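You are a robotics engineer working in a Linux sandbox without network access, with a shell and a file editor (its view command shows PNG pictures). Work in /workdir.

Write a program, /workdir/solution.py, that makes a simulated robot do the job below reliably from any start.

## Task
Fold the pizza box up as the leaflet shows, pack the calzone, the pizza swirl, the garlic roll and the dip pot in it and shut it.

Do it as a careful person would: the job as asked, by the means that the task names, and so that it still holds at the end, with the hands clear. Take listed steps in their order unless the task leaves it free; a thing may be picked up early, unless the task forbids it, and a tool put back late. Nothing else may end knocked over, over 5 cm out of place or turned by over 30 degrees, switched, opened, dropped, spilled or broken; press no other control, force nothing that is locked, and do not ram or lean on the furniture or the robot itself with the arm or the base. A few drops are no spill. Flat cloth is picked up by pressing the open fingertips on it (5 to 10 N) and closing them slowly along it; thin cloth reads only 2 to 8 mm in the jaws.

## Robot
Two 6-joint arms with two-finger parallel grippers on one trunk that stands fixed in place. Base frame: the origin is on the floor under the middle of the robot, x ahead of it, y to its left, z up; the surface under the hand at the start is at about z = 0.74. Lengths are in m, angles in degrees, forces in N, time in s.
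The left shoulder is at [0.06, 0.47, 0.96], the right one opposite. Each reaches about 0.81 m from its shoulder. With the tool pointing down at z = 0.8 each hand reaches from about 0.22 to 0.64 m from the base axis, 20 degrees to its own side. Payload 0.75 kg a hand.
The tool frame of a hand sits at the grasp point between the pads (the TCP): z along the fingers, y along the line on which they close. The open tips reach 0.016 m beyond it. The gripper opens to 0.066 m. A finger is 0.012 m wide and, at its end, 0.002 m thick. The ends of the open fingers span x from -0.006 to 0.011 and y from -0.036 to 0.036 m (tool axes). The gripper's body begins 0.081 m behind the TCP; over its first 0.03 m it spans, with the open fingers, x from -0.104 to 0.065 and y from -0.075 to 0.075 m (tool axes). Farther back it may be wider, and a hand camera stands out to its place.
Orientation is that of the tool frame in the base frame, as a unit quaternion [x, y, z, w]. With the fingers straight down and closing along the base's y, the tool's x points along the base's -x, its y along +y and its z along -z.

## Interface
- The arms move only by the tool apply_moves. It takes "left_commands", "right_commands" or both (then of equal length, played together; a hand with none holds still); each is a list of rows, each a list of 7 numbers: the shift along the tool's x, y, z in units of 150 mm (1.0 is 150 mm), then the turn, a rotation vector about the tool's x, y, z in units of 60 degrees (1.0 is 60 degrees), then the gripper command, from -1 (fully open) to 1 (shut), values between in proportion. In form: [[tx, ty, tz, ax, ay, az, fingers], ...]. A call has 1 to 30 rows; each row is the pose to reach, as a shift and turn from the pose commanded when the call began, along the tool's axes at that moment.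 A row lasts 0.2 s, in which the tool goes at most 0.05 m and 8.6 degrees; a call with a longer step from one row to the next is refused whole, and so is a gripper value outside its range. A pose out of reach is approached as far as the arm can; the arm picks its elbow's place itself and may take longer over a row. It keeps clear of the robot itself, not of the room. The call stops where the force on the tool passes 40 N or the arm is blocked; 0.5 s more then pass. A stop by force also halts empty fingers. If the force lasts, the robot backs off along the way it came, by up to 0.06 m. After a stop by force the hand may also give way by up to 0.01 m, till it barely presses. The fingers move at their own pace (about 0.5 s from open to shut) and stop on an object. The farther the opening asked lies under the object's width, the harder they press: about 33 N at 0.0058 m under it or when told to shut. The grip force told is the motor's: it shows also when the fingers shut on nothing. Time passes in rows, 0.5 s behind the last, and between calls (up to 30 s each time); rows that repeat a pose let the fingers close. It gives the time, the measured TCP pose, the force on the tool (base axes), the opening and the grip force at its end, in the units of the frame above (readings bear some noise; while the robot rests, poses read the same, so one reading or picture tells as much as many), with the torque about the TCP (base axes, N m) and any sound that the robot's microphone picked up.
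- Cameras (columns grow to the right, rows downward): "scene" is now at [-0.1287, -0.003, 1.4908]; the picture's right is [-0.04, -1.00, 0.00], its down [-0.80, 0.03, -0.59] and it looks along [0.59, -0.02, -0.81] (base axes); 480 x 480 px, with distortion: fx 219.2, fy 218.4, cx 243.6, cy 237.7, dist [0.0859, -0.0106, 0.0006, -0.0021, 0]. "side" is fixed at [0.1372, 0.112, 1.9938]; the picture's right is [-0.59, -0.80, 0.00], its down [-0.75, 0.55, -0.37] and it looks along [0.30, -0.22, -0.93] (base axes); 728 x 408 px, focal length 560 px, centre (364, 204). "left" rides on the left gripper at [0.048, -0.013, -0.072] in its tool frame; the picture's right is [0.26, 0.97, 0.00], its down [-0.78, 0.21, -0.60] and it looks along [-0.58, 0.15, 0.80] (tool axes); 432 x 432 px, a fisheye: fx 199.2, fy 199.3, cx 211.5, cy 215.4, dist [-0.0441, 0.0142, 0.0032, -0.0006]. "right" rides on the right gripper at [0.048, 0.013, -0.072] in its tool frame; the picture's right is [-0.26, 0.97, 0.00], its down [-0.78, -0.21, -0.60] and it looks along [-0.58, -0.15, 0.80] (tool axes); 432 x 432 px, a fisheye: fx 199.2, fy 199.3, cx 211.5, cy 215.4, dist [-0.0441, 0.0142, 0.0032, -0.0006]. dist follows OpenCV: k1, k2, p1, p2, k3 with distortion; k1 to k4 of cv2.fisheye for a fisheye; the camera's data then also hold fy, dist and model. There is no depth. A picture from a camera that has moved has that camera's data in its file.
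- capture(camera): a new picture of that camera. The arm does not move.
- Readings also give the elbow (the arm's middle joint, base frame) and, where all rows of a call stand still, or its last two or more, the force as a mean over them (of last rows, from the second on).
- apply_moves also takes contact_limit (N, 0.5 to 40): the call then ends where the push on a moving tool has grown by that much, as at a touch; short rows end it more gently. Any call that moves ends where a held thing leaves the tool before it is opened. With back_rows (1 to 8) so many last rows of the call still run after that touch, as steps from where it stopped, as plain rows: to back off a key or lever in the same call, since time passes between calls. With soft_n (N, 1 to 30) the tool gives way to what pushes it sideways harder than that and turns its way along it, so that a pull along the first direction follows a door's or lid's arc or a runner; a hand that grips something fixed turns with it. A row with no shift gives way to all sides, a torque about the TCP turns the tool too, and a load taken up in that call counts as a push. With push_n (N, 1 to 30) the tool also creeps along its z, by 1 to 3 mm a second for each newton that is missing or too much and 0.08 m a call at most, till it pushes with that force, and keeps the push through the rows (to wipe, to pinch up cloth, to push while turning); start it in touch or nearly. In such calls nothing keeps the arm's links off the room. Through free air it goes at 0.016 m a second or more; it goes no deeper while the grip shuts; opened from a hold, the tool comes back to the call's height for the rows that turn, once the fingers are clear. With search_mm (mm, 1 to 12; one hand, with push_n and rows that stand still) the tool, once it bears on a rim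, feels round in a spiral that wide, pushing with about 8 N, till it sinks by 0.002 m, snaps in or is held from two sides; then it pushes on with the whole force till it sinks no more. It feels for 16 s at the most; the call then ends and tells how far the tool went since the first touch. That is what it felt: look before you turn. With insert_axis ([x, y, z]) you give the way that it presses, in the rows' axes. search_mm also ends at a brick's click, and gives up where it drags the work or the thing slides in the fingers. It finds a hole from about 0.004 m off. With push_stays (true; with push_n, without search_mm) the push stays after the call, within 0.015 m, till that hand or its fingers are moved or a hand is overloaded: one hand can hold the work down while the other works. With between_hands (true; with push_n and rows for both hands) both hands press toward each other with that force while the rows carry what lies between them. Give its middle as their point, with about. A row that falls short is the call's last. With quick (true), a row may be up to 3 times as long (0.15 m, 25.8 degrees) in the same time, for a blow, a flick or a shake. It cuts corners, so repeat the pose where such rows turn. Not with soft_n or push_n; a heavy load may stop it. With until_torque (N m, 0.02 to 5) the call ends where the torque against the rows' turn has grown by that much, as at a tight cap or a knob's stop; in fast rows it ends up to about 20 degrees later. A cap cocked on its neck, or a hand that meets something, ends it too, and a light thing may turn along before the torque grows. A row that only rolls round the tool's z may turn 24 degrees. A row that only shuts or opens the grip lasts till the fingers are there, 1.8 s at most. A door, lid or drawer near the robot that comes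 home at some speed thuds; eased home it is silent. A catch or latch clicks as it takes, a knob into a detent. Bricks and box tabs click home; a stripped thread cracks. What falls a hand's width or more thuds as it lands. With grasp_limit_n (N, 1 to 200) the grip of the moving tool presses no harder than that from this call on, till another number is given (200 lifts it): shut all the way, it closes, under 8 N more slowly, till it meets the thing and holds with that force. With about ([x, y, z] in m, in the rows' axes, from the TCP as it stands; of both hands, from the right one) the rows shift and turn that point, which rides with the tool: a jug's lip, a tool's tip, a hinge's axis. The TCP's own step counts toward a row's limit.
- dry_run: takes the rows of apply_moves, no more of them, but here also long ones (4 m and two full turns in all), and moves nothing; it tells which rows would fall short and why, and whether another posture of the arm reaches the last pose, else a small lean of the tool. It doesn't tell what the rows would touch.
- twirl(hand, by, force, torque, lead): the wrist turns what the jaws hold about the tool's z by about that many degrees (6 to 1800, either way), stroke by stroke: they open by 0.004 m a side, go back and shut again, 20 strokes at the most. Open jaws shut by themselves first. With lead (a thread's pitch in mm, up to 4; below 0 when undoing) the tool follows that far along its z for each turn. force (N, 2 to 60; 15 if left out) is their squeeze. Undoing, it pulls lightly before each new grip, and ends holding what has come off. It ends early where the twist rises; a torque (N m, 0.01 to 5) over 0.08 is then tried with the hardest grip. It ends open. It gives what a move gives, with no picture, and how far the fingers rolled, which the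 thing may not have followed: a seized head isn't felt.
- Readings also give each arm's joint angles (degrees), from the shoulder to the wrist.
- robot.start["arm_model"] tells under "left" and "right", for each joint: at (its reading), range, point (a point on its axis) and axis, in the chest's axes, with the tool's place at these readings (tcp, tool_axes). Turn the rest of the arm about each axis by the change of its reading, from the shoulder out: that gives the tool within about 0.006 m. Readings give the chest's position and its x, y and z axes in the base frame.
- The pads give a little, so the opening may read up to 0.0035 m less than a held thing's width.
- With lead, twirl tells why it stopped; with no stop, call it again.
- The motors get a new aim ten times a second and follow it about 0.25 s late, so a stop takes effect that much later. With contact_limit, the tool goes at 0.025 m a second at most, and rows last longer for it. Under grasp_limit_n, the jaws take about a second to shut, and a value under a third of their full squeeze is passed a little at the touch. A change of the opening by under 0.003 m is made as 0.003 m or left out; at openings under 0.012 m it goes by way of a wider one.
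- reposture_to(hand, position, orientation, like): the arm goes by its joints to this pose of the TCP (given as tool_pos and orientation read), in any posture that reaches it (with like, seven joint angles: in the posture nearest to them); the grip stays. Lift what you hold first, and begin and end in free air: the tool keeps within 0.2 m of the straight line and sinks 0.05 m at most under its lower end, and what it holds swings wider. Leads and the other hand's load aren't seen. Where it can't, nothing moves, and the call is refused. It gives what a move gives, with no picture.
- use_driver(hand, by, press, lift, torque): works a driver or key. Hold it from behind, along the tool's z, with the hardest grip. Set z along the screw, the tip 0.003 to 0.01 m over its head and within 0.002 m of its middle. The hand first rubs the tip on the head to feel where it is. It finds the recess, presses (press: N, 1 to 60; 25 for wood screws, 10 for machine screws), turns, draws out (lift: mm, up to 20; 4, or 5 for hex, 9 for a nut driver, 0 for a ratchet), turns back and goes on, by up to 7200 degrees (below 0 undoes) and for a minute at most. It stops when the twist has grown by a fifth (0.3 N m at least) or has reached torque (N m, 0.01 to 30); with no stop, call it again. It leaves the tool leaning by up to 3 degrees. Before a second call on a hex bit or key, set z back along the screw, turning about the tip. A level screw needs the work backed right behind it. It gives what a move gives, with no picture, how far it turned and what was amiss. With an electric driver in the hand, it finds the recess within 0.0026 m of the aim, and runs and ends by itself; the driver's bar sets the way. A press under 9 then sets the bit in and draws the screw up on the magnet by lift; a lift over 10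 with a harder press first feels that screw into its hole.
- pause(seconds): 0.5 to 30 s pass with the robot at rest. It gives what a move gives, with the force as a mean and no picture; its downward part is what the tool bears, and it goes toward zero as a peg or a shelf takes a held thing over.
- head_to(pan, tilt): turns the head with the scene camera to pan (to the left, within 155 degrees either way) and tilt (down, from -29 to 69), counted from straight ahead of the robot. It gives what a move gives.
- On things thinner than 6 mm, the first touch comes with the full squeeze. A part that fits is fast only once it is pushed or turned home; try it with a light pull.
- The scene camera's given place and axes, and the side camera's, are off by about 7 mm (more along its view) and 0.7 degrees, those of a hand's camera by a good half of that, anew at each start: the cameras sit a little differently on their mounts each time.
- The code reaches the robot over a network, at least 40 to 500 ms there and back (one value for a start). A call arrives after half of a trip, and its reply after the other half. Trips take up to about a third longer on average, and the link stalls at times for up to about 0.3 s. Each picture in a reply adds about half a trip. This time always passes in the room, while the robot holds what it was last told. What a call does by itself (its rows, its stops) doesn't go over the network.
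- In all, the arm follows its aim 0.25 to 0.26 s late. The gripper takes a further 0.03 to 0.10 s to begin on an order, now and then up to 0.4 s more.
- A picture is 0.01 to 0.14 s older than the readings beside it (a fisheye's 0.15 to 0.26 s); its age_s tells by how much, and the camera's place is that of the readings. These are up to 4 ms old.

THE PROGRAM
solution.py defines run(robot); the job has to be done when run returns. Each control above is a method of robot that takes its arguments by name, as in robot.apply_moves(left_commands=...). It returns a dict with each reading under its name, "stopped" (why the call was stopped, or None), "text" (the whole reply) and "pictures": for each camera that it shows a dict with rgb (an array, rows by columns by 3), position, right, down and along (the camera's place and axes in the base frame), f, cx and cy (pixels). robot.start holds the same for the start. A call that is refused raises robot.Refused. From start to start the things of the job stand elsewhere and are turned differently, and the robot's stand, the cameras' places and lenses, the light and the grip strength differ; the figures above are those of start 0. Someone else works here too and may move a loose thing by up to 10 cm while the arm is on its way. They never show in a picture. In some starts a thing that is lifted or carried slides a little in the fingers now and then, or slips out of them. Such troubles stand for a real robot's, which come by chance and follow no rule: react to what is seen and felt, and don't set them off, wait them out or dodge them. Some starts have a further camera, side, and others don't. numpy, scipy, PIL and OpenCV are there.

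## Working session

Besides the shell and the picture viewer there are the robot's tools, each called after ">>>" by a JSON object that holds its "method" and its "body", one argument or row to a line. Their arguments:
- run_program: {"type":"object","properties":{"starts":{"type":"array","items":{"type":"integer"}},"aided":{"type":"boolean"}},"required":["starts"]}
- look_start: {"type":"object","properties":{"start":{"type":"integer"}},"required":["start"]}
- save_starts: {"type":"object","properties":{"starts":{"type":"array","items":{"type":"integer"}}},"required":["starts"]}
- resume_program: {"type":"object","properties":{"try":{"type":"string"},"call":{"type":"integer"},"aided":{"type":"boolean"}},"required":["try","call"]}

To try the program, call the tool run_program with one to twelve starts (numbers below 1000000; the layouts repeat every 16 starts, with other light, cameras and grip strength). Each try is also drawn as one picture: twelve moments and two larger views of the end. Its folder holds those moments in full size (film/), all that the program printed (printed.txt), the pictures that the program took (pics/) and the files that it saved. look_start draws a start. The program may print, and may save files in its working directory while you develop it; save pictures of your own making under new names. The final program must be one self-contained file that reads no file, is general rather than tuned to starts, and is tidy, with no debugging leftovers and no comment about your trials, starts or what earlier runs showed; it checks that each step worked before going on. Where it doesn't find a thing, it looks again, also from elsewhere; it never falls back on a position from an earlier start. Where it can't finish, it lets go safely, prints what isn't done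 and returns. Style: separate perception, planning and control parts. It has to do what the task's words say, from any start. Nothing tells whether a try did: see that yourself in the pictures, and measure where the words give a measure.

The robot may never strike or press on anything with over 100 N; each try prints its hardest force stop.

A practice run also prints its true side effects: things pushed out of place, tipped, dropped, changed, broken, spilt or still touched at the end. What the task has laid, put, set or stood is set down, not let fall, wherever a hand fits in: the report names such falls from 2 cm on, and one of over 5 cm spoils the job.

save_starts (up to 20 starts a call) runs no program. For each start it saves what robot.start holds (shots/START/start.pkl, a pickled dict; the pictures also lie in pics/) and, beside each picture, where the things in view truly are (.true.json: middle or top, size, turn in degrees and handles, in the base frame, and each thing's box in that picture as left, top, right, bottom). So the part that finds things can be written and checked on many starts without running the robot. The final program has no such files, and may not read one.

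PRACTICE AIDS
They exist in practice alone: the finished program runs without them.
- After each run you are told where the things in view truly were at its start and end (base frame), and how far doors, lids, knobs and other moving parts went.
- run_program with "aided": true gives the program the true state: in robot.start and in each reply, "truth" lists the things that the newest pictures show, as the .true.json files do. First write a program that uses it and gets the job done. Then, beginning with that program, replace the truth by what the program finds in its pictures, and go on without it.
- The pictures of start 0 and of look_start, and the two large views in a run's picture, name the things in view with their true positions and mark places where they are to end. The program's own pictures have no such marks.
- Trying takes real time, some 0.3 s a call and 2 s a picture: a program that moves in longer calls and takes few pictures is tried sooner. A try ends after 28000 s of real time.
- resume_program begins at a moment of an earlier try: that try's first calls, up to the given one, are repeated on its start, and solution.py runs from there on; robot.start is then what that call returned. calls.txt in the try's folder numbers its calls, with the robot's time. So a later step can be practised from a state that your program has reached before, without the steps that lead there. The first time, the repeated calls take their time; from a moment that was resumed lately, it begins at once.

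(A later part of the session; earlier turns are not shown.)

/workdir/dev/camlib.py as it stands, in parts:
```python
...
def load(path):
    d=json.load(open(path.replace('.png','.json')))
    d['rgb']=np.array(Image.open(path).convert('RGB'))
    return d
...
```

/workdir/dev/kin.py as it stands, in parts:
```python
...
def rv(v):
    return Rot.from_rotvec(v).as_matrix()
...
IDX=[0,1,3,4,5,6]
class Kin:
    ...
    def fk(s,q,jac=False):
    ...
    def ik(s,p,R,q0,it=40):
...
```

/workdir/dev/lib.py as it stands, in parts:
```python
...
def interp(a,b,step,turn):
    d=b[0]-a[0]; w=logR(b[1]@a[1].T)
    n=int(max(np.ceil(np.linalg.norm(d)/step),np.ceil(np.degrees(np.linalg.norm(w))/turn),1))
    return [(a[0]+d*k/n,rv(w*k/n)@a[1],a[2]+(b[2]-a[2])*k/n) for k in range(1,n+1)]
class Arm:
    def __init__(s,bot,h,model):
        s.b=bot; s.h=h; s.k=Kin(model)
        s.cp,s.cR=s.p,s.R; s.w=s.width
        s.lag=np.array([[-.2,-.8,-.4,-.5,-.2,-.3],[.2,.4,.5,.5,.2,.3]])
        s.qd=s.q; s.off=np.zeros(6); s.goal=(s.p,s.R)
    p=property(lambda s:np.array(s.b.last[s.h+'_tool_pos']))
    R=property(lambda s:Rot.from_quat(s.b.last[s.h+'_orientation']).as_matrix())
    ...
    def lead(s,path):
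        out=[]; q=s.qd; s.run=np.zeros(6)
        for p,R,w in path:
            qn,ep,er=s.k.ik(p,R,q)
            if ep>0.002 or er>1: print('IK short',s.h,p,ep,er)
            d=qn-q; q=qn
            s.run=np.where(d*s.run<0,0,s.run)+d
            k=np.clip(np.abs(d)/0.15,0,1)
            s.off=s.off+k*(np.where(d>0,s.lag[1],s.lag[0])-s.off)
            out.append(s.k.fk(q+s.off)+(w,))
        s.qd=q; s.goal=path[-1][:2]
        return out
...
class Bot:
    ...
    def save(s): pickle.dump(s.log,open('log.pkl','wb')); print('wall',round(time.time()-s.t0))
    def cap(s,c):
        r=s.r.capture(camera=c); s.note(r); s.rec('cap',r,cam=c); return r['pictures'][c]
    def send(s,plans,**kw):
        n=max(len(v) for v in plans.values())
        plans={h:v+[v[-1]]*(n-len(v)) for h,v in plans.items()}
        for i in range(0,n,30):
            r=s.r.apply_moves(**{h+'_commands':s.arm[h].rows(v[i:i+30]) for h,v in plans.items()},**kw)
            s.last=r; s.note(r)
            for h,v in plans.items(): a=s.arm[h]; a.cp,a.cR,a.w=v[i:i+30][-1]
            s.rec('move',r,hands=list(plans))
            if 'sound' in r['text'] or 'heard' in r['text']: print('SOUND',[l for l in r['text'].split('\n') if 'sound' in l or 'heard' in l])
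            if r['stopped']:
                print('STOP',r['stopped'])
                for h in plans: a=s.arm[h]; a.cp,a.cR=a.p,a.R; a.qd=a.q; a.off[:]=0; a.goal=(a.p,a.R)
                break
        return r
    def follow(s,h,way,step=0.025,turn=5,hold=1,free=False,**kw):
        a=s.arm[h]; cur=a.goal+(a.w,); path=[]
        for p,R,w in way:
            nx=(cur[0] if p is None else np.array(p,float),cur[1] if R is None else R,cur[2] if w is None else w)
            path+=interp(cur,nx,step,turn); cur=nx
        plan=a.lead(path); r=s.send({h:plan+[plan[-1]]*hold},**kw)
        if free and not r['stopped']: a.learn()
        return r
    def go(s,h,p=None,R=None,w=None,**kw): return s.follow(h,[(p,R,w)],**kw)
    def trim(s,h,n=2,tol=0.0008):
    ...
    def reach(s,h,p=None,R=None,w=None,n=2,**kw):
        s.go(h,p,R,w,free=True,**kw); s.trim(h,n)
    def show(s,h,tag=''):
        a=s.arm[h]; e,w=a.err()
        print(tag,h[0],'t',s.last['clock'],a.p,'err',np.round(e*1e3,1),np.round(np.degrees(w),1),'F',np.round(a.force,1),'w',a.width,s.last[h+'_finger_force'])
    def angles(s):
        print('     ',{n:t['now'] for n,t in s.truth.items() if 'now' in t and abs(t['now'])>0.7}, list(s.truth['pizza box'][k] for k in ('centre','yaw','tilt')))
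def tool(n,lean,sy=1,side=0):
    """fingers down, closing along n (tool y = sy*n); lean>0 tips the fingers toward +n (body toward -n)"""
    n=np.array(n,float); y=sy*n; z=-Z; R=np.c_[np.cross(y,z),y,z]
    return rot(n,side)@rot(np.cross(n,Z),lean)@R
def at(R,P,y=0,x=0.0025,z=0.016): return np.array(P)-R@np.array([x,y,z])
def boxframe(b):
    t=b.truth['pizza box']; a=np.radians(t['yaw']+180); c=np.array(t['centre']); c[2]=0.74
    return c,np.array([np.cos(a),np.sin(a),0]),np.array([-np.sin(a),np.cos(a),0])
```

View /tmp/m.png

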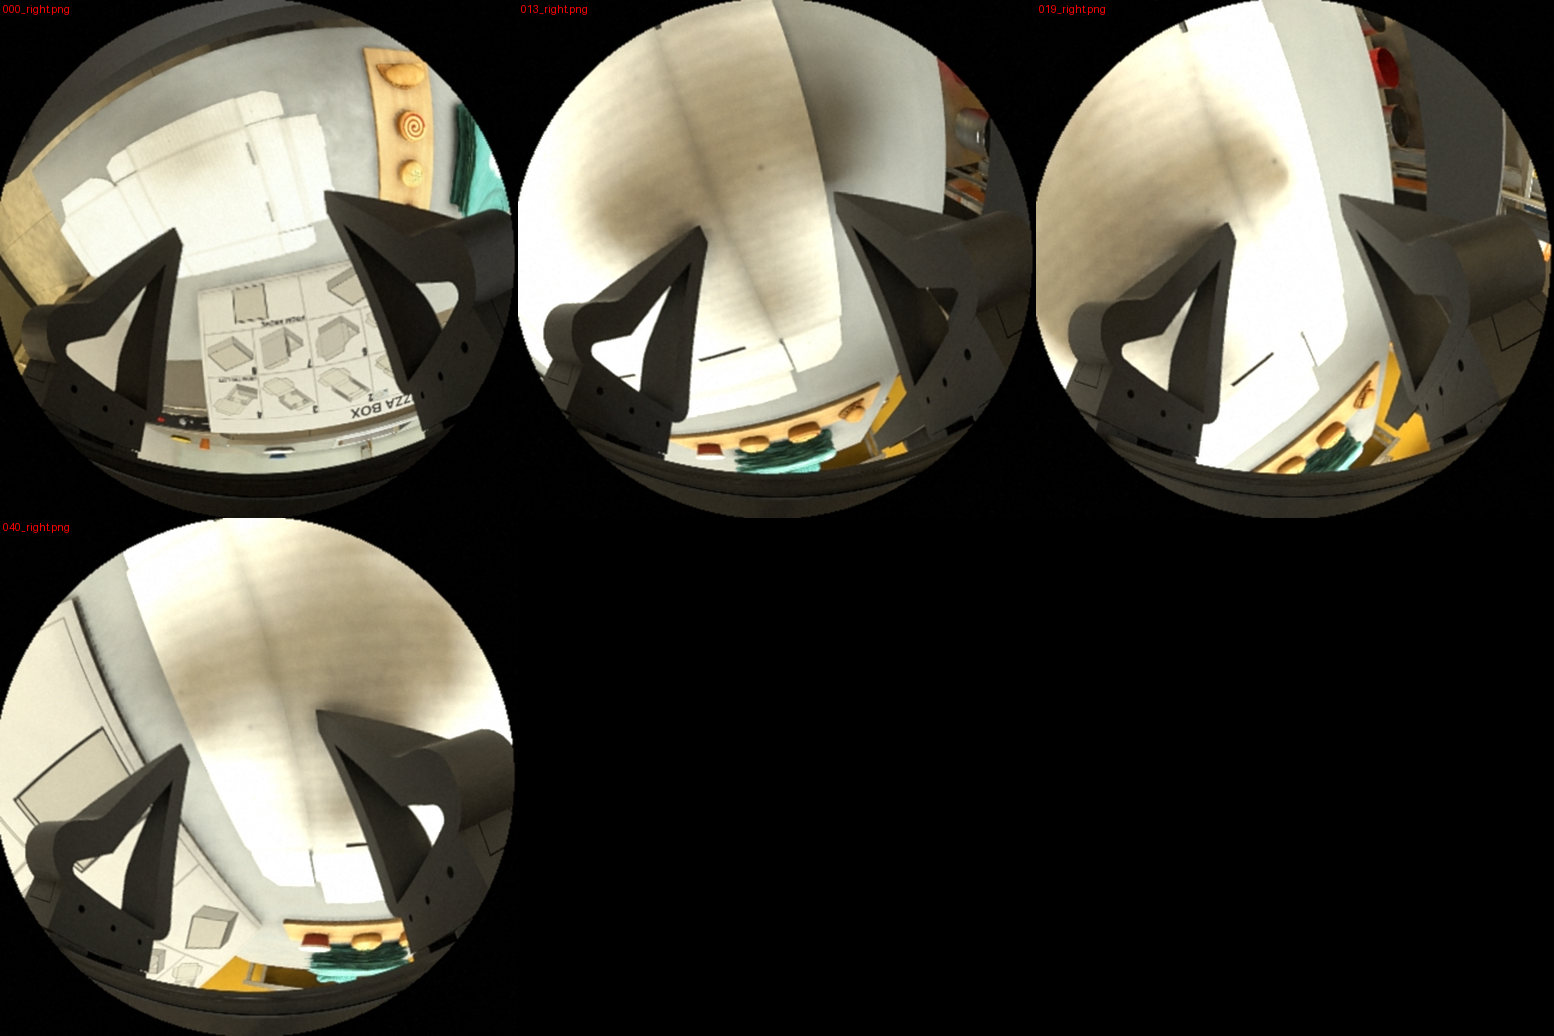

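```bash
cd /workdir; cat runs/004_start2/printed.txt | cut -c1-200 | head -70; cat runs/004_start2/calls.txt | cut -c1-220 | head -40
```

```text
 right t 9.2 pos [ 0.2926 -0.2234  0.7812] cmd-pos mm [-2.3 -6.1 -4.9] rot [-1.1  0.5  0.3] F [0.3  1.56 3.09] w 0.066 0.1 
[-0.0012  0.0019 -0.0083] [ 2.4708  0.634  -1.2525] 149 0.29452139946636274
 right t 13.3 pos [ 0.294  -0.2243  0.7731] cmd-pos mm [-0.3 -1.9 -1.6] rot [-0.5  0.3  0.1] F [-1.74 -2.14  1.19] w 0.066 0.0 
down right t 14.6 pos [ 0.2933 -0.2251  0.7711] cmd-pos mm [ 0.4 -1.1 -2.6] rot [-0.3 -0.1  0.1] F [-3.35 -3.53  3.2 ] w 0.066 0.0 
down right t 15.9 pos [ 0.2937 -0.2246  0.7686] cmd-pos mm [ 0.  -1.6 -3.1] rot [-0.3  0.1 -0.1] F [-2.8  -3.52  3.39] w 0.066 0.1 
down right t 17.2 pos [ 0.2936 -0.2246  0.7657] cmd-pos mm [ 0.1 -1.6 -3.2] rot [-0.3  0.1 -0.1] F [-3.28 -3.89  3.65] w 0.066 0.0 
down right t 18.4 pos [ 0.2944 -0.2242  0.7632] cmd-pos mm [-0.7 -2.  -3.7] rot [-0.4  0.2 -0.1] F [-2.36 -2.88  3.81] w 0.066 0.1 
down right t 19.7 pos [ 0.2944 -0.2242  0.7595] cmd-pos mm [-0.7 -2.  -3. ] rot [-0.4  0.2 -0.1] F [-1.78 -2.67  3.29] w 0.066 0.0 
down right t 21.0 pos [ 0.2943 -0.2243  0.7583] cmd-pos mm [-0.6 -1.9 -4.8] rot [-0.4  0.2 -0.1] F [-2.29 -2.88  5.93] w 0.066 0.0 
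down right t 22.2 pos [ 0.2944 -0.2243  0.7582] cmd-pos mm [-0.7 -1.9 -7.7] rot [-0.4  0.2 -0.1] F [-4.18 -5.12 15.7 ] w 0.066 0.1 
down right t 23.5 pos [ 0.2945 -0.2243  0.7581] cmd-pos mm [ -0.8  -1.9 -10.6] rot [-0.4  0.2 -0.1] F [-5.91 -7.04 25.01] w 0.066 0.2 
   {} {'centre': [0.405, -0.221, 0.741], 'yaw': -179.0, 'tilt': 0}
close right t 25.7 pos [ 0.2936 -0.224   0.7579] cmd-pos mm [  0.1  -2.2 -10.4] rot [-0.3  0.1 -0.4] F [-5.5  -4.96 27.13] w 0.064 2.7 
   {} {'centre': [0.405, -0.221, 0.741], 'yaw': -179.0, 'tilt': 0}
close right t 28.1 pos [ 0.2914 -0.2239  0.7575] cmd-pos mm [  2.3  -2.3 -10. ] rot [-0.2 -0.1 -0.5] F [-7.46 -6.55 29.26] w 0.0592 4.3 
   {} {'centre': [0.405, -0.221, 0.741], 'yaw': -179.0, 'tilt': 0}
close right t 34.5 pos [ 0.2912 -0.2239  0.7575] cmd-pos mm [  2.5  -2.3 -10. ] rot [-0.2 -0.1 -0.6] F [-8.02 -6.32 30.59] w 0.0588 3.8 
   {} {'centre': [0.405, -0.221, 0.741], 'yaw': -179.0, 'tilt': 0}
close right t 41.0 pos [ 0.2911 -0.2239  0.7576] cmd-pos mm [  2.6  -2.3 -10.1] rot [-0.2 -0.1 -0.6] F [-8.14 -6.49 30.53] w 0.0588 4.0 
   {} {'centre': [0.405, -0.221, 0.741], 'yaw': -179.0, 'tilt': 0}
   {} {'centre': [0.405, -0.221, 0.741], 'yaw': -179.0, 'tilt': 0}
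rot5 right t 43.0 pos [ 0.2954 -0.2225  0.7592] cmd-pos mm [-0.2 -3.7 -9.6] rot [-0.9  0.9 -0.4] F [-9.37 -7.21 19.64] w 0.0549 7.6 
   {'right side': 3.3} {'centre': [0.407, -0.22, 0.741], 'yaw': -179.0, 'tilt': 0}
rot10 right t 44.9 pos [ 0.2974 -0.2219  0.7616] cmd-pos mm [ -0.5  -4.2 -10. ] rot [-1.   0.7 -0.3] F [-8.5  -6.99 19.04] w 0.0545 6.4 
   {'right side': 9.2} {'centre': [0.407, -0.22, 0.741], 'yaw': -179.0, 'tilt': 0}
rot15 right t 46.9 pos [ 0.2996 -0.2216  0.7637] cmd-pos mm [ -0.9  -4.5 -10.3] rot [-1.1  0.7 -0.3] F [-8.81 -7.08 19.83] w 0.0542 5.8 
   {'right side': 15.0} {'centre': [0.408, -0.22, 0.741], 'yaw': -179.0, 'tilt': 0}
rot20 right t 48.9 pos [ 0.3016 -0.2213  0.7659] cmd-pos mm [ -0.9  -4.7 -10.9] rot [-0.8  0.6 -0.3] F [-8.4  -5.86 18.35] w 0.054 4.1 
   {'right side': 20.9} {'centre': [0.408, -0.22, 0.741], 'yaw': -179.0, 'tilt': 0}
rot30 right t 51.3 pos [ 0.3086 -0.2207  0.7681] cmd-pos mm [ -3.5  -5.2 -10.3] rot [-1.3  0.9 -0. ] F [-4.04 -3.28 14.19] w 0.0471 0.1 
   {'right side': 4.9} {'centre': [0.407, -0.219, 0.741], 'yaw': -179.0, 'tilt': 0}
rot40 right t 53.7 pos [ 0.3136 -0.2203  0.7701] cmd-pos mm [ -3.7  -5.5 -10.3] rot [-1.2  0.9  0.5] F [-3.61 -2.55 14.42] w 0.0467 0.1 
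   {'right side': 4.9} {'centre': [0.407, -0.219, 0.741], 'yaw': -179.0, 'tilt': 0}
   {'right side': 4.9} {'centre': [0.412, -0.218, 0.741], 'yaw': -179.0, 'tilt': 0}
   {'right side': 4.9} {'centre': [0.411, -0.219, 0.741], 'yaw': -179.0, 'tilt': 0}
   {'right side': 4.9} {'centre': [0.411, -0.219, 0.741], 'yaw': -179.0, 'tilt': 0}
wall 46.955135107040405
1 4.1 s apply_moves
2 8.0 s apply_moves
3 9.2 s apply_moves
4 9.4 s capture
5 10.8 s apply_moves
6 12.0 s apply_moves
7 13.3 s apply_moves
8 14.6 s apply_moves
9 15.9 s apply_moves
10 17.2 s apply_moves
11 18.4 s apply_moves
12 19.7 s apply_moves
13 21.0 s apply_moves
14 22.2 s apply_moves
15 23.5 s apply_moves
16 23.7 s capture
17 23.9 s capture
18 25.7 s apply_moves
19 28.1 s apply_moves
20 34.5 s apply_moves
21 41.0 s apply_moves
22 41.1 s capture
23 41.4 s capture
24 43.0 s apply_moves
25 43.1 s capture
26 43.4 s capture
27 44.9 s apply_moves
28 45.1 s capture
29 45.4 s capture
30 46.9 s apply_moves
31 47.1 s capture
32 47.3 s capture
33 48.9 s apply_moves
34 49.1 s capture
35 49.3 s capture
36 51.3 s apply_moves
37 51.4 s capture
38 51.7 s capture
39 53.7 s apply_moves
40 53.8 s capture
```

```bash
cd /workdir; cat > /tmp/k.py <<'E'
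import sys; sys.path.insert(0,'/workdir/dev')
from lib import *
D=[]
for run in ('008_start9','009_start2'):
    L=pickle.load(open(f'runs/{run}/log.pkl','rb'))
    k=Kin(L[0]['r']['arm_model']['right'])
    for e in L:
        if e['kind']!='move': continue
        r=e['r']; h='right'
        p=np.array(r[h+'_tool_pos']); R=Rot.from_quat(r[h+'_orientation']).as_matrix()
        q=k.ik(p,R,np.array(r[h+'_joint angles'])[IDX])[0]
        qc=k.ik(e['cp'][h],e['cR'][h],q)[0]
        J=k.fk(q,True)[2]
        W=np.r_[r.get(h+'_mean force',r[h+'_ft_force']),r[h+'_torque']]
        D.append(np.r_[np.radians(qc-q),-J.T@W])
D=np.array(D)
for i in range(6):
    A=np.c_[D[:,i],np.ones(len(D))]; x=np.linalg.lstsq(A,D[:,6+i],rcond=None)[0]
    print(i,x,'resid',np.std(A@x-D[:,6+i]),'range',np.percentile(D[:,6+i],[5,95]), 'zero at deg',np.degrees(-x[1]/x[0]))
print(L[0]['r']['arm_model']['right']['range'])
print(L[3]['r']['text'])
E
python3 /tmp/k.py
```

```text
0 [67.9312  0.1232] resid 0.33691379803151145 range [-0.725   0.7889] zero at deg -0.10387665842412115
1 [63.658   0.3772] resid 1.2508111428381306 range [-1.4335  2.8491] zero at deg -0.33949073234939603
2 [293.3954  -0.5184] resid 1.1258889406446146 range [-3.5391  3.6351] zero at deg 0.10122843948133267
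3 [-1.542  -0.0443] resid 0.17148423976155386 range [-0.2357  0.2341] zero at deg -1.646252683539938
4 [29.7992  0.1352] resid 1.5165092608204516 range [-2.1057  2.2568] zero at deg -0.2599586345165762
5 [ 6.     -0.0354] resid 0.06336545789484642 range [-0.1207  0.1201] zero at deg 0.33761922415125906
[[-175.0, 175.0], [-104.0, 70.0], [0.0, 0.0], [2.0, 178.0], [-175.0, 175.0], [-105.0, 126.0], [-175.0, 175.0]]
clock: 6.0
left_tool_pos: [0.2731, 0.0959, 1.0626]
left_orientation: [0.002, 1.0, 0.01, -0.006]
left_ft_force: [-1.2, 2.8, -1.6]
left_torque: [-0.06, -0.11, 0.07]
left_grip_width: 0.066
left_finger_force: 0.1
left_joint angles: [60.3, 15.3, 0.0, 69.1, 0.1, 97.0, 60.0]
left_elbow: [0.128, 0.3509, 1.2341]
right_tool_pos: [0.2869, -0.2202, 0.7854]
right_orientation: [0.712, -0.699, 0.048, -0.049]
right_ft_force: [-0.2, 0.5, 2.7]
right_torque: [-0.08, 0.01, -0.08]
right_grip_width: 0.066
right_finger_force: 0.0
right_joint angles: [51.3, 17.4, 0.0, 127.5, -12.0, 30.7, -29.6]
right_elbow: [0.1521, -0.356, 1.228]
right joints allow a turn about the tool's z of: [200.0, -140.0]
chest position: [-0.0001, -0.0001, 0.9601]
chest axes: [[1.0, 0.0, 0.0], [0.0, 1.0, 0.0], [0.0, 0.0, 1.0]]
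head pan, tilt: [-3.6, 58.8]
```

```bash
cd /workdir; cat > /tmp/k.py <<'E'
import sys; sys.path.insert(0,'/workdir/dev')
from lib import *
L=pickle.load(open('runs/009_start2/log.pkl','rb'))
k=Kin(L[0]['r']['arm_model']['right'])
np.set_printoptions(precision=2)
for e in L:
    if e['kind']!='move': continue
    r=e['r']; h='right'
    p=np.array(r[h+'_tool_pos']); R=Rot.from_quat(r[h+'_orientation']).as_matrix()
    q=k.ik(p,R,np.array(r[h+'_joint angles'])[IDX])[0]
    qc=k.ik(e['cp'][h],e['cR'][h],q)[0]
    J=k.fk(q,True)[2]
    W=np.r_[r.get(h+'_mean force',r[h+'_ft_force']),r[h+'_torque']]
    print('%5.1f'%r['clock'],'dq',qc-q,'W',W,'tau',-J.T@W)
for K in ([43,265,227,10,37,10.4],[68,265,290,20,50,6]):
    R=tool(-X,0,1); q=k.ik(np.array([0.2943,-0.2243,0.7583]),R,[51,17,127,-12,30,-29])[0]; J=k.fk(q,True)[2]
    C=J@np.diag(1/np.array(K))@J.T
    print(np.linalg.inv(C[:3,:3])/1000, np.linalg.solve(C[:3,:3],[0,0,5.8e-3]))
E
python3 /tmp/k.py
```

```text
  4.9 dq [-0.28  0.66  0.47 -0.26 -0.33 -0.5 ] W [ 0.    2.    2.7  -0.01  0.08 -0.15] tau [-0.31  1.12  1.15 -0.22  0.32 -0.15]
  6.0 dq [-0.34  0.67  0.32  0.27 -0.38 -0.34] W [-0.2   0.5   2.7  -0.08  0.01 -0.08] tau [-0.08  0.89  0.56 -0.05  0.02 -0.07]
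  7.1 dq [-0.42  0.48  0.24 -0.12 -0.37  0.05] W [-1.   -0.5   3.5  -0.08  0.08  0.  ] tau [-0.14  0.89  0.1  -0.03 -0.24  0.01]
  8.8 dq [-0.39  0.91  0.45 -0.03 -0.43 -0.14] W [-2.    0.   10.2  -0.13  0.36  0.08] tau [-0.58  2.87  0.85 -0.08 -0.3   0.1 ]
 10.3 dq [-1.24  1.17 -0.99 -1.15 -0.55  1.1 ] W [-15.1   -8.9   15.3    0.11   0.55   0.15] tau [-1.89  1.64 -5.14 -0.79 -2.98  0.14]
 11.5 dq [-0.65  1.25 -0.16 -0.43 -0.27  0.1 ] W [-7.2  -3.9  14.9  -0.27 -0.28 -0.06] tau [-0.84  3.63 -0.96 -0.11 -1.46 -0.05]
 13.0 dq [-0.05  0.08  0.83 -0.34 -0.32  0.05] W [ 3.44  3.37  3.78 -0.14  0.36 -0.01] tau [ 0.07  1.95  2.48 -0.03  0.66 -0.01]
 14.8 dq [-0.2   1.15  0.04 -0.4   0.13  0.35] W [-5.   -4.2  10.9  -0.07 -0.4  -0.04] tau [-0.2   2.8  -0.81  0.09 -1.15 -0.04]
 16.2 dq [-0.24  1.09  0.15 -0.4  -0.09  0.03] W [-5.9  -2.9  11.6  -0.09 -0.32 -0.1 ] tau [-0.68  3.06 -0.72 -0.22 -1.46 -0.11]
 17.9 dq [-0.23  1.11  0.09 -0.45 -0.05  0.22] W [-5.3  -2.2   8.8  -0.08 -0.26 -0.02] tau [-0.78  2.23 -0.86 -0.2  -1.44 -0.04]
 19.2 dq [-0.27  1.12  0.03 -0.56  0.14  0.  ] W [-3.6  -2.7   9.3  -0.08 -0.21 -0.01] tau [-0.22  2.6  -0.45 -0.05 -1.47 -0.05]
 20.5 dq [-0.34  0.92  0.24 -0.35 -0.14 -0.07] W [-6.1  -3.    8.8  -0.11 -0.24 -0.06] tau [-0.71  2.04 -1.35 -0.14 -1.93 -0.11]
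 22.3 dq [-0.36  0.97  0.23 -0.43 -0.22 -0.26] W [-5.5  -3.3   9.5  -0.11 -0.12 -0.05] tau [-0.47  2.28 -1.2  -0.14 -2.15 -0.12]
 23.9 dq [ 0.13 -1.1   0.78 -0.3  -0.21  0.27] W [ 9.3   5.5  -6.4   0.    0.1   0.16] tau [ 0.81 -0.43  2.94 -0.11  2.27  0.1 ]
 25.5 dq [ 0.11 -0.87  0.42 -0.19  0.27  0.44] W [ 6.5   3.5  -6.1   0.07 -0.18  0.07] tau [ 0.69 -1.02  1.84  0.18  2.05  0.1 ]
 39.3 dq [-0.37  0.28 -0.26 -0.6  -0.49  0.4 ] W [-13.9   -6.3    3.     0.04   0.09   0.08] tau [-0.73 -1.16 -3.98 -0.17 -3.17  0.09]
 40.4 dq [-0.28 -1.21  0.58 -0.83 -0.37  0.49] W [14.4   8.3  -3.9   0.04  0.13  0.11] tau [-0.29  0.78  4.02 -0.22  3.28  0.11]
 41.5 dq [-0.11 -1.33  0.33 -0.99  0.13  0.44] W [15.3   7.9  -4.3   0.04  0.06  0.13] tau [ 0.11  0.73  4.18 -0.03  3.48  0.13]
 43.1 dq [-0.11  0.66  0.36 -0.36 -0.47 -0.2 ] W [ 0.8   0.    8.   -0.12 -0.04 -0.15] tau [ 0.35  4.37  2.2   0.03 -0.06 -0.17]
 44.6 dq [ 0.63 -0.74  0.8  -0.35  0.19  0.64] W [13.9   6.1  -2.2  -0.07 -0.12  0.09] tau [0.66 1.94 4.52 0.27 3.13 0.08]
 45.9 dq [ 0.54 -0.52  1.03 -0.73 -0.54  0.45] W [11.7   4.4   2.3  -0.02  0.32  0.08] tau [0.89 3.41 4.63 0.2  2.17 0.08]
 47.4 dq [ 0.06  0.71  0.18 -0.39 -0.19 -0.14] W [-10.    -5.9    8.06  -0.11  -0.29  -0.06] tau [ 0.19  2.07 -1.78  0.24 -2.16 -0.06]
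 48.7 dq [ 0.45 -0.5   1.08 -1.05 -0.91  0.86] W [ 8.8   3.8   1.9  -0.05  0.34  0.01] tau [0.52 2.56 3.67 0.13 1.6  0.01]
 50.0 dq [ 0.42 -0.38  0.93 -0.97 -0.68  1.03] W [ 7.8   2.7   3.   -0.1   0.33  0.05] tau [0.73 2.78 3.56 0.36 1.31 0.07]
 51.8 dq [ 0.51 -0.21  0.61 -1.2  -0.19  1.01] W [ 7.    3.2   2.3  -0.18  0.23  0.02] tau [0.34 2.34 3.33 0.41 1.13 0.08]
 53.2 dq [ 0.37 -0.34  0.93 -1.48 -0.63  1.11] W [ 6.5   3.    0.8  -0.21  0.16 -0.05] tau [0.39 1.47 2.75 0.43 0.55 0.06]
 54.8 dq [-0.47 -1.08 -0.23 -0.89 -0.19  0.21] W [-0.8   0.5  -5.8   0.08 -0.04 -0.01] tau [-0.42 -2.96 -1.75 -0.34 -0.06 -0.05]
 56.3 dq [-0.31 -0.93 -0.33 -0.77 -0.11  0.16] W [ 0.1  -0.2  -4.3   0.04 -0.1  -0.02] tau [ 0.14 -2.11 -1.27 -0.17 -0.16 -0.04]
[[ 0.45  0.2  -0.48]
 [ 0.2   0.47 -0.5 ]
 [-0.48 -0.5   2.55]] [-2.79 -2.92 14.77]
[[ 0.64  0.21 -0.58]
 [ 0.21  0.66 -0.61]
 [-0.58 -0.61  2.72]] [-3.37 -3.53 15.76]
```

```bash
cd /workdir; python3 - <<'E'
s=open('dev/lib.py').read()
s=s.replace("""    return [(a[0]+d*k/n,rv(w*k/n)@a[1],a[2]+(b[2]-a[2])*k/n) for k in range(1,n+1)]""",
"""    return [(a[0]+d*k/n,rv(w*k/n)@a[1],a[2]+(b[2]-a[2])*k/n,a[3]+(b[3]-a[3])*k/n) for k in range(1,n+1)]
KJ=np.array([58,345,295,13,48,10.])
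def wrench(F,arm=(0,0,0)): return np.r_[F,np.cross(arm,F)].astype(float)""")
s=s.replace("s.goal=(s.p,s.R)\n    p=","s.goal=(s.p,s.R); s.load=np.zeros(6)\n    p=")
s=s.replace("for p,R,w in path:\n            qn","for p,R,w,W in path:\n            qn")
s=s.replace("out.append(s.k.fk(q+s.off)+(w,))","out.append(s.k.fk(q+s.off+np.degrees(s.k.fk(q,True)[2].T@W/KJ))+(w,))")
s=s.replace("s.qd=q; s.goal=path[-1][:2]","s.qd=q; s.goal=path[-1][:2]; s.load=path[-1][3]")
s=s.replace("a.goal=(a.p,a.R)\n                break","a.goal=(a.p,a.R); a.load=np.zeros(6)\n                break")
s=s.replace("""cur=a.goal+(a.w,); path=[]
        for p,R,w in way:
            nx=(cur[0] if p is None else np.array(p,float),cur[1] if R is None else R,cur[2] if w is None else w)""",
"""cur=a.goal+(a.w,a.load); path=[]
        for p,R,w,*W in way:
            nx=(cur[0] if p is None else np.array(p,float),cur[1] if R is None else R,cur[2] if w is None else w,W[0] if W and W[0] is not None else np.zeros(6))""")
s=s.replace("def go(s,h,p=None,R=None,w=None,**kw): return s.follow(h,[(p,R,w)],**kw)","def go(s,h,p=None,R=None,w=None,W=None,**kw): return s.follow(h,[(p,R,w,W)],**kw)")
open('dev/lib.py','w').write(s)
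E
cat > solution.py <<'E'
import sys; sys.path.insert(0,'/workdir/dev')
from lib import *
mm=1e-3
def lift(b,h,hinge,n,sy,L,top,press=12,grip=12,th0=0):
    a=b.arm[h]; w=0.066
    def A(out,z,lean,w=w):
        R=tool(n,lean,sy); return at(R,hinge+n*out*mm+Z*z*mm,sy*w/2),R,w
    def lean(): return np.degrees(np.arcsin(a.R[:,2]@n))
    b.reach(h,*A(L+4,10,-2)); b.show(h,'above')
    R=a.goal[1]; armB=R@[0.0025,-sy*w/2,0.016]
    b.go(h,*A(L+4,0.7,-2),step=0.004); b.show(h,'touch')
    b.go(h,W=wrench(-Z*press,armB)); b.show(h,'press'); print(lean())
    b.go(h,w=0.048,W=a.load,hold=8,grasp_limit_n=grip); b.show(h,'clamp'); b.angles(); print(lean())
    b.cap(h)
    B=a.p+a.R@[0.0025,-sy*a.width/2,0.016]
    for ph in range(2,top+1,4):
        R=tool(n,ph,sy); ww=a.width; p=at(R,B,-sy*ww/2)
        b.go(h,p,R,max(ww-0.012,0.03),wrench(-Z*press,B-p),hold=0,turn=2); b.show(h,'ph%d'%ph); b.angles()
    b.cap(h)
    b.go(h,w=0.066,W=a.load,hold=3)
    b.go(h,a.goal[0]+n*0.015+Z*0.02,w=0.066,step=0.008); b.go(h,a.goal[0]+Z*0.05); b.angles()
def run(robot):
    b=Bot(robot); b.cap('side')
    c,u,v=boxframe(b)
    lift(b,'right',c-u*0.0915,-u,1,48.1,46)
    b.cap('side'); robot.pause(seconds=10); b.cap('side'); b.angles()
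    c,u,v=boxframe(b)
    lift(b,'right',c+u*0.0915,u,-1,48.1,30)
    b.cap('side'); b.angles()
    b.save()
E
```

```text
(no output)
```

>>> {"method": "run_program", "body": {
  "starts": [2],
  "aided": true
}}

```text
start 2: the program ran to its end; ended at 75 s after 47 calls; force stops 1, the hardest at 42 N; side effects: none; picture: runs/010_start2/film.png
truly, at the start (base frame, m): pizza box middle [0.405, -0.221, 0.741], turned -179.0 degrees; calzone middle [0.265, 0.125, 0.762], turned -87.0 degrees; pizza box inside top [0.406, -0.222, 0.743], turned -179.0 degrees; pizza swirl middle [0.345, 0.121, 0.76], turned -53.0 degrees; garlic roll middle [0.425, 0.118, 0.762], turned -93.0 degrees; dip pot middle [0.503, 0.114, 0.762], turned -83.0 degrees; pizza box right front ear middle [0.287, -0.101, 0.741], turned to -0.0 degrees (shut 90.0, open 0.0); pizza box front wall middle [0.402, -0.1, 0.741], turned to -0.0 degrees (shut 90.0, open 0.0); pizza box wall top middle [0.402, -0.073, 0.741], turned to -0.0 degrees (shut 90.0, open 0.0); pizza box inner wall middle [0.401, -0.046, 0.741], turned to 0.0 degrees (shut 90.0, open 0.0); pizza box right side middle [0.29, -0.224, 0.741], turned to 0.0 degrees (shut 90.0, open 0.0); pizza box left front ear middle [0.518, -0.095, 0.741], turned to -0.0 degrees (shut 90.0, open 0.0); cooling board middle [0.385, 0.12, 0.745], turned -93.0 degrees; pizza box left side middle [0.521, -0.218, 0.741], turned to 0.0 degrees (shut 90.0, open 0.0); pizza box right back ear middle [0.293, -0.344, 0.741], turned to 0.0 degrees (shut 90.0, open 0.0); pizza box back wall middle [0.409, -0.341, 0.741], turned to -0.0 degrees (shut 90.0, open 0.0)
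truly, at the end (base frame, m): pizza box middle [0.6, -0.203, 0.742], turned -172.0 degrees; calzone middle [0.265, 0.125, 0.762], turned -87.0 degrees; pizza box inside top [0.601, -0.205, 0.743], turned -172.0 degrees; pizza swirl middle [0.345, 0.121, 0.76], turned -53.0 degrees; garlic roll middle [0.425, 0.118, 0.762], turned -93.0 degrees; dip pot middle [0.503, 0.114, 0.762], turned -83.0 degrees; pizza box right side middle [0.486, -0.219, 0.743], turned to 2.9 degrees (shut 90.0, open 0.0); pizza box right front ear middle [0.469, -0.098, 0.743], turned to 1.1 degrees (shut 90.0, open 0.0); pizza box right back ear middle [0.503, -0.338, 0.743], turned to 0.2 degrees (shut 90.0, open 0.0); pizza box front wall middle [0.583, -0.084, 0.742], turned to 0.4 degrees (shut 90.0, open 0.0); pizza box back wall middle [0.617, -0.323, 0.741], turned to -0.0 degrees (shut 90.0, open 0.0); pizza box wall top middle [0.58, -0.057, 0.742], turned to 0.0 degrees (shut 90.0, open 0.0); pizza box inner wall middle [0.576, -0.03, 0.742], turned to 0.0 degrees (shut 90.0, open 0.0); pizza box left side middle [0.715, -0.187, 0.742], turned to 1.3 degrees (shut 90.0, open 0.0); pizza box left front ear middle [0.698, -0.066, 0.742], turned to 0.2 degrees (shut 90.0, open 0.0); pizza box left back ear middle [0.731, -0.306, 0.742], turned to 0.2 degrees (shut 90.0, open 0.0)
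truly, parts that move: pizza box right front ear turns from 90 (shut) to 0 (open) degrees: -0 at the start, -0 to 1.2 on the way, 1.1 at the end; pizza box front wall turns from 90 (shut) to 0 (open) degrees: -0 at the start, -0 to 1.2 on the way, 0.4 at the end; pizza box wall top turns from 90 (shut) to 0 (open) degrees: -0 at the start, -0 to 0.1 on the way, 0 at the end; pizza box inner wall turns from 90 (shut) to 0 (open) degrees: 0 at the start, 0 to 0 on the way, 0 at the end; pizza box right side turns from 90 (shut) to 0 (open) degrees: 0 at the start, 0 to 15.8 on the way, 2.9 at the end; pizza box left front ear turns from 90 (shut) to 0 (open) degrees: -0 at the start, -0 to 0.3 on the way, 0.2 at the end; pizza box left side turns from 90 (shut) to 0 (open) degrees: 0 at the start, 0 to 3.8 on the way, 1.3 at the end; pizza box right back ear turns from 90 (shut) to 0 (open) degrees: 0 at the start, 0 to 0.2 on the way, 0.2 at the end
     {'right front ear': 1.2, 'front wall': 1.2, 'right side': 6.3, 'left side': 3.5, 'back wall': 1.3, 'right lid wing': 1.4} [[0.618, -0.201, 0.751], -173.0, 6]
-0.5571298936683927
ph2 r t 61.0 [ 0.5164 -0.208   0.7599] err [-1.9  0.4  1.6] [-0.   0.3 -0.1] F [8.1 4.6 5.7] w 0.0369 0.2
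      {'right front ear': 1.1, 'front wall': 1.0, 'right side': 4.5, 'left side': 2.7, 'back wall': 0.9, 'right lid wing': 1.5} [[0.616, -0.201, 0.749], -173.0, 5]
ph6 r t 62.3 [ 0.5107 -0.2087  0.7609] err [-3.   0.7  1.7] [-0.   0.5 -0. ] F [10.8  4.8  3.4] w 0.0311 0.1
      {'right front ear': 1.1, 'front wall': 1.0, 'right side': 4.1, 'left side': 1.9, 'back wall': 0.8, 'right lid wing': 1.5} [[0.615, -0.202, 0.748], -173.0, 4]
ph10 r t 63.3 [ 0.5069 -0.2101  0.7618] err [-3.3  1.9  1.4] [-0.4  0.   0.6] F [11.1  5.4  3.6] w 0.0309 0.2
      {'right front ear': 1.1, 'front wall': 0.9, 'right side': 3.2, 'left side': 1.6, 'right lid wing': 1.5} [[0.612, -0.203, 0.747], -173.0, 3]
ph14 r t 64.6 [ 0.5039 -0.2109  0.7628] err [-1.8  2.6  1.2] [-0.3 -0.1  0.7] F [8.9 4.5 4.9] w 0.0311 0.0
      {'right front ear': 1.1, 'front wall': 0.9, 'right side': 2.5, 'left side': 1.5, 'right lid wing': 1.5} [[0.61, -0.203, 0.746], -173.0, 3]
ph18 r t 65.7 [ 0.5019 -0.2112  0.7638] err [-1.   2.9  0.9] [-0.7 -0.4  0.7] F [10.1  4.8  4. ] w 0.0309 0.1
      {'right front ear': 1.1, 'front wall': 0.9, 'right side': 2.4, 'left side': 1.4, 'right lid wing': 1.5} [[0.61, -0.203, 0.745], -173.0, 2]
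ph22 r t 67.0 [ 0.5003 -0.2115  0.7642] err [-0.9  3.1  1.1] [-0.7 -0.6  1.2] F [7.8 4.5 4.7] w 0.0309 0.1
      {'right front ear': 1.1, 'front wall': 0.9, 'right side': 2.4, 'left side': 1.4, 'right lid wing': 1.5} [[0.61, -0.203, 0.745], -173.0, 2]
ph26 r t 68.0 [ 0.4983 -0.2117  0.7648] err [-0.4  3.2  1.1] [-0.8 -0.5  1.3] F [6.  3.5 6. ] w 0.0309 0.0
      {'right front ear': 1.1, 'front wall': 0.9, 'right side': 2.4, 'left side': 1.4, 'right lid wing': 1.5} [[0.61, -0.203, 0.745], -173.0, 2]
ph30 r t 69.2 [ 0.4963 -0.212   0.7652] err [0.1 3.4 1.1] [-0.8 -0.8  1.5] F [7.8 3.7 4.1] w 0.0307 0.0
      {'right front ear': 1.1, 'front wall': 0.9, 'right side': 2.4, 'left side': 1.4, 'right lid wing': 1.5} [[0.61, -0.203, 0.745], -173.0, 2]
      {'right front ear': 1.1, 'right side': 2.9, 'left side': 1.3, 'right lid wing': 1.5} [[0.6, -0.203, 0.742], -172.0, 0]
      {'right front ear': 1.1, 'right side': 2.9, 'left side': 1.3, 'right lid wing': 1.5} [[0.6, -0.203, 0.742], -172.0, 0]
wall 75
```

```bash
cd /workdir; head -40 runs/010_start2/printed.txt
```

```text
above r t 7.1 [ 0.2939 -0.2193  0.7673] err [-0.1 -1.1 -0.2] [-0.1 -0.2  0. ] F [-2.7 -2.  -0.4] w 0.066 0.1
touch r t 8.6 [ 0.2953 -0.2185  0.7585] err [-1.5 -1.9 -0.7] [-0.6  0.2  0. ] F [-3.  -3.5  2.2] w 0.066 0.1
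press r t 9.7 [ 0.2949 -0.2184  0.758 ] err [-1.1 -2.  -0.2] [-0.5  0.1  0.7] F [-2.1 -2.6  9.8] w 0.066 0.0
-2.113662258008003
clamp r t 16.9 [ 0.295  -0.2184  0.7581] err [-1.2 -2.  -0.3] [-0.4  0.   0.8] F [-0.4 -0.6 12. ] w 0.0612 9.8
      {} [[0.405, -0.221, 0.741], -178.0, 0]
-2.0320192558230397
ph2 r t 18.8 [ 0.296  -0.2183  0.7606] err [ 0.1 -0.4 -0.4] [-0.4 -0.5  0.7] F [-2.3 -3.  11.1] w 0.0595 10.8
      {'right side': 6.2} [[0.405, -0.221, 0.741], -178.0, 0]
ph6 r t 20.6 [ 0.2975 -0.2177  0.7624] err [ 0.7 -1.  -0.2] [ 0.1 -0.9  0.4] F [-0.8 -0.9 13.4] w 0.0586 11.0
      {'right side': 11.5} [[0.405, -0.221, 0.741], -178.0, 0]
ph10 r t 22.1 [ 0.299  -0.2177  0.7642] err [ 1.  -1.  -0.2] [-0.3 -0.6  0.1] F [-6.7 -3.7 12.9] w 0.0578 9.5
      {'right side': 15.8} [[0.405, -0.221, 0.741], -178.0, 0]
ph14 r t 24.0 [ 0.3028 -0.2175  0.7643] err [-0.9 -1.1  1.4] [-0.4 -0.2 -0.1] F [-4.2 -4.1  8.1] w 0.0459 0.1
      {'right side': 2.4} [[0.402, -0.22, 0.741], -178.0, 0]
ph18 r t 25.0 [ 0.307  -0.2175  0.7636] err [ 2.2 -1.   1.9] [ 0.1 -0.1 -0.7] F [-7.5 -3.6 10.6] w 0.0335 0.0
      {'right side': 2.4} [[0.399, -0.22, 0.741], -178.0, 0]
ph22 r t 26.4 [ 0.3108 -0.2174  0.7633] err [ 5.8 -1.   1. ] [ 0.1 -0.5 -1.2] F [-10.9  -5.5  15.8] w 0.0286 0.1
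      {'right side': 2.4} [[0.399, -0.22, 0.741], -178.0, 0]
ph26 r t 27.5 [ 0.3148 -0.2162  0.764 ] err [ 5.5 -2.1 -0.2] [ 0.1 -0.3 -1.3] F [-12.   -5.   17.3] w 0.0283 0.1
      {'right side': 2.4} [[0.401, -0.219, 0.741], -178.0, 0]
ph30 r t 28.6 [ 0.3164 -0.2159  0.7644] err [ 5.5 -2.4 -0.3] [ 0.2 -0.2 -1.5] F [-12.5  -6.   19.2] w 0.0279 0.0
      {'right side': 2.4} [[0.402, -0.219, 0.741], -178.0, 0]
ph34 r t 30.0 [ 0.3182 -0.2159  0.7645] err [ 5.3 -2.3 -0.3] [ 0.1 -0.1 -2. ] F [-13.   -5.1  18.5] w 0.0278 0.0
      {'right side': 2.4} [[0.402, -0.219, 0.741], -178.0, 0]
ph38 r t 31.1 [ 0.32   -0.2156  0.7646] err [ 5.  -2.6 -0.3] [ 0.2 -0.  -2.2] F [-13.4  -4.3  20. ] w 0.0276 0.0
      {'right side': 2.4} [[0.402, -0.219, 0.741], -178.0, 0]
ph42 r t 32.4 [ 0.3219 -0.2154  0.7646] err [ 4.7 -2.8 -0.3] [ 0.2  0.1 -2.4] F [-13.2  -5.8  20.6] w 0.0273 0.1
      {'right side': 2.4} [[0.402, -0.219, 0.741], -178.0, 0]
ph46 r t 33.7 [ 0.3236 -0.2152  0.764 ] err [ 4.5 -3.   0.1] [-0.   0.2 -2.4] F [-13.2  -4.6  19.6] w 0.0273 0.0
      {'right side': 2.4} [[0.402, -0.219, 0.741], -178.0, 0]
STOP stopped in row 1 (right hand): the force on the tool passed its limit at 42 N (the readings are from after the stop); the commanded pose is now the measured one
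      {'right front ear': 1.2, 'right side': 2.8, 'back wall': -3.4} [[0.396, -0.216, 0.817], -178.0, 7]
      {'right front ear': 1.2, 'right side': 2.8, 'back wall': -3.5} [[0.397, -0.214, 0.823], -177.0, 10]
above r t 54.0 [ 0.5069 -0.2077  0.7655] err [1.  2.  1.6] [-0.2 -0.8  0.1] F [ 9.2  6.1 -4.9] w 0.066 0.1
touch r t 55.5 [ 0.5093 -0.2078  0.7625] err [-1.4  2.1 -4.7] [-0.3 -0.   0.2] F [-9.4 -5.  12.4] w 0.0651 0.0
press r t 56.6 [ 0.5109 -0.2072  0.7618] err [-3.   1.5 -4. ] [-0.5  0.4  0.1] F [-9.8 -3.6 19.6] w 0.0647 0.1
-1.5277063786588865
clamp r t 59.6 [ 0.5152 -0.2076  0.7605] err [-7.3  1.9 -2.7] [-0.5  1.4 -0.2] F [-3.1 -0.6 14.9] w 0.0481 0.7
      {'right front ear': 1.2, 'front wall': 1.2, 'right side': 6.3, 'left side': 3.5, 'back wall': 1.3, 'right lid wing': 1.4} [[0.618, -0.201, 0.751], -173.0, 6]
```

```bash
cd /workdir; cat > solution.py <<'E'
import sys; sys.path.insert(0,'/workdir/dev')
from lib import *
mm=1e-3
def lift(b,h,hinge,n,sy,L,top,press=20,grip=9,th0=0):
    a=b.arm[h]; w=0.066
    def A(out,z,lean,w=w):
        R=tool(n,lean,sy); return at(R,hinge+n*out*mm+Z*z*mm,sy*w/2),R,w
    def lean(): return np.degrees(np.arcsin(a.R[:,2]@n))
    b.reach(h,*A(L+2.5,10,-2)); b.show(h,'above')
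    R=a.goal[1]; armB=R@[0.0025,-sy*w/2,0.016]
    b.go(h,*A(L+2.5,0.7,-2),step=0.004); b.show(h,'touch')
    b.go(h,W=wrench(-Z*press,armB)); b.show(h,'press'); print(lean())
    b.go(h,w=0.052,W=a.load,hold=8,grasp_limit_n=grip); b.show(h,'clamp'); b.angles(); print(lean())
    B=a.p+a.R@[0.0025,-sy*a.width/2,0.016]
    for ph in range(2,top+1,3):
        R=tool(n,ph,sy); ww=a.width; p=at(R,B,-sy*ww/2)
        b.go(h,p,R,0.048,wrench(-Z*press,B-p),hold=0,turn=2); b.show(h,'ph%d'%ph); b.angles()
        print('      B',(a.p+a.R@[0.0025,-sy*a.width/2,0.016]-hinge)*1e3,'A',(a.p+a.R@[0.0025,sy*a.width/2,0.016]-hinge)*1e3)
        if a.width<0.0495: break
    b.cap(h)
    b.go(h,a.goal[0]+n*0.002+Z*0.002,w=a.width)
    b.go(h,a.goal[0]+n*0.02+Z*0.005,w=a.width,step=0.008); b.go(h,a.goal[0]+Z*0.05); b.angles()
def run(robot):
    b=Bot(robot); b.cap('side')
    c,u,v=boxframe(b)
    lift(b,'right',c-u*0.0915,-u,1,48.1,32)
    b.cap('side'); robot.pause(seconds=10); b.cap('side'); b.angles()
    c,u,v=boxframe(b)
    lift(b,'right',c+u*0.0915,u,-1,48.1,30)
    b.cap('side'); b.angles()
    b.save()
E
```

```text
(no output)
```

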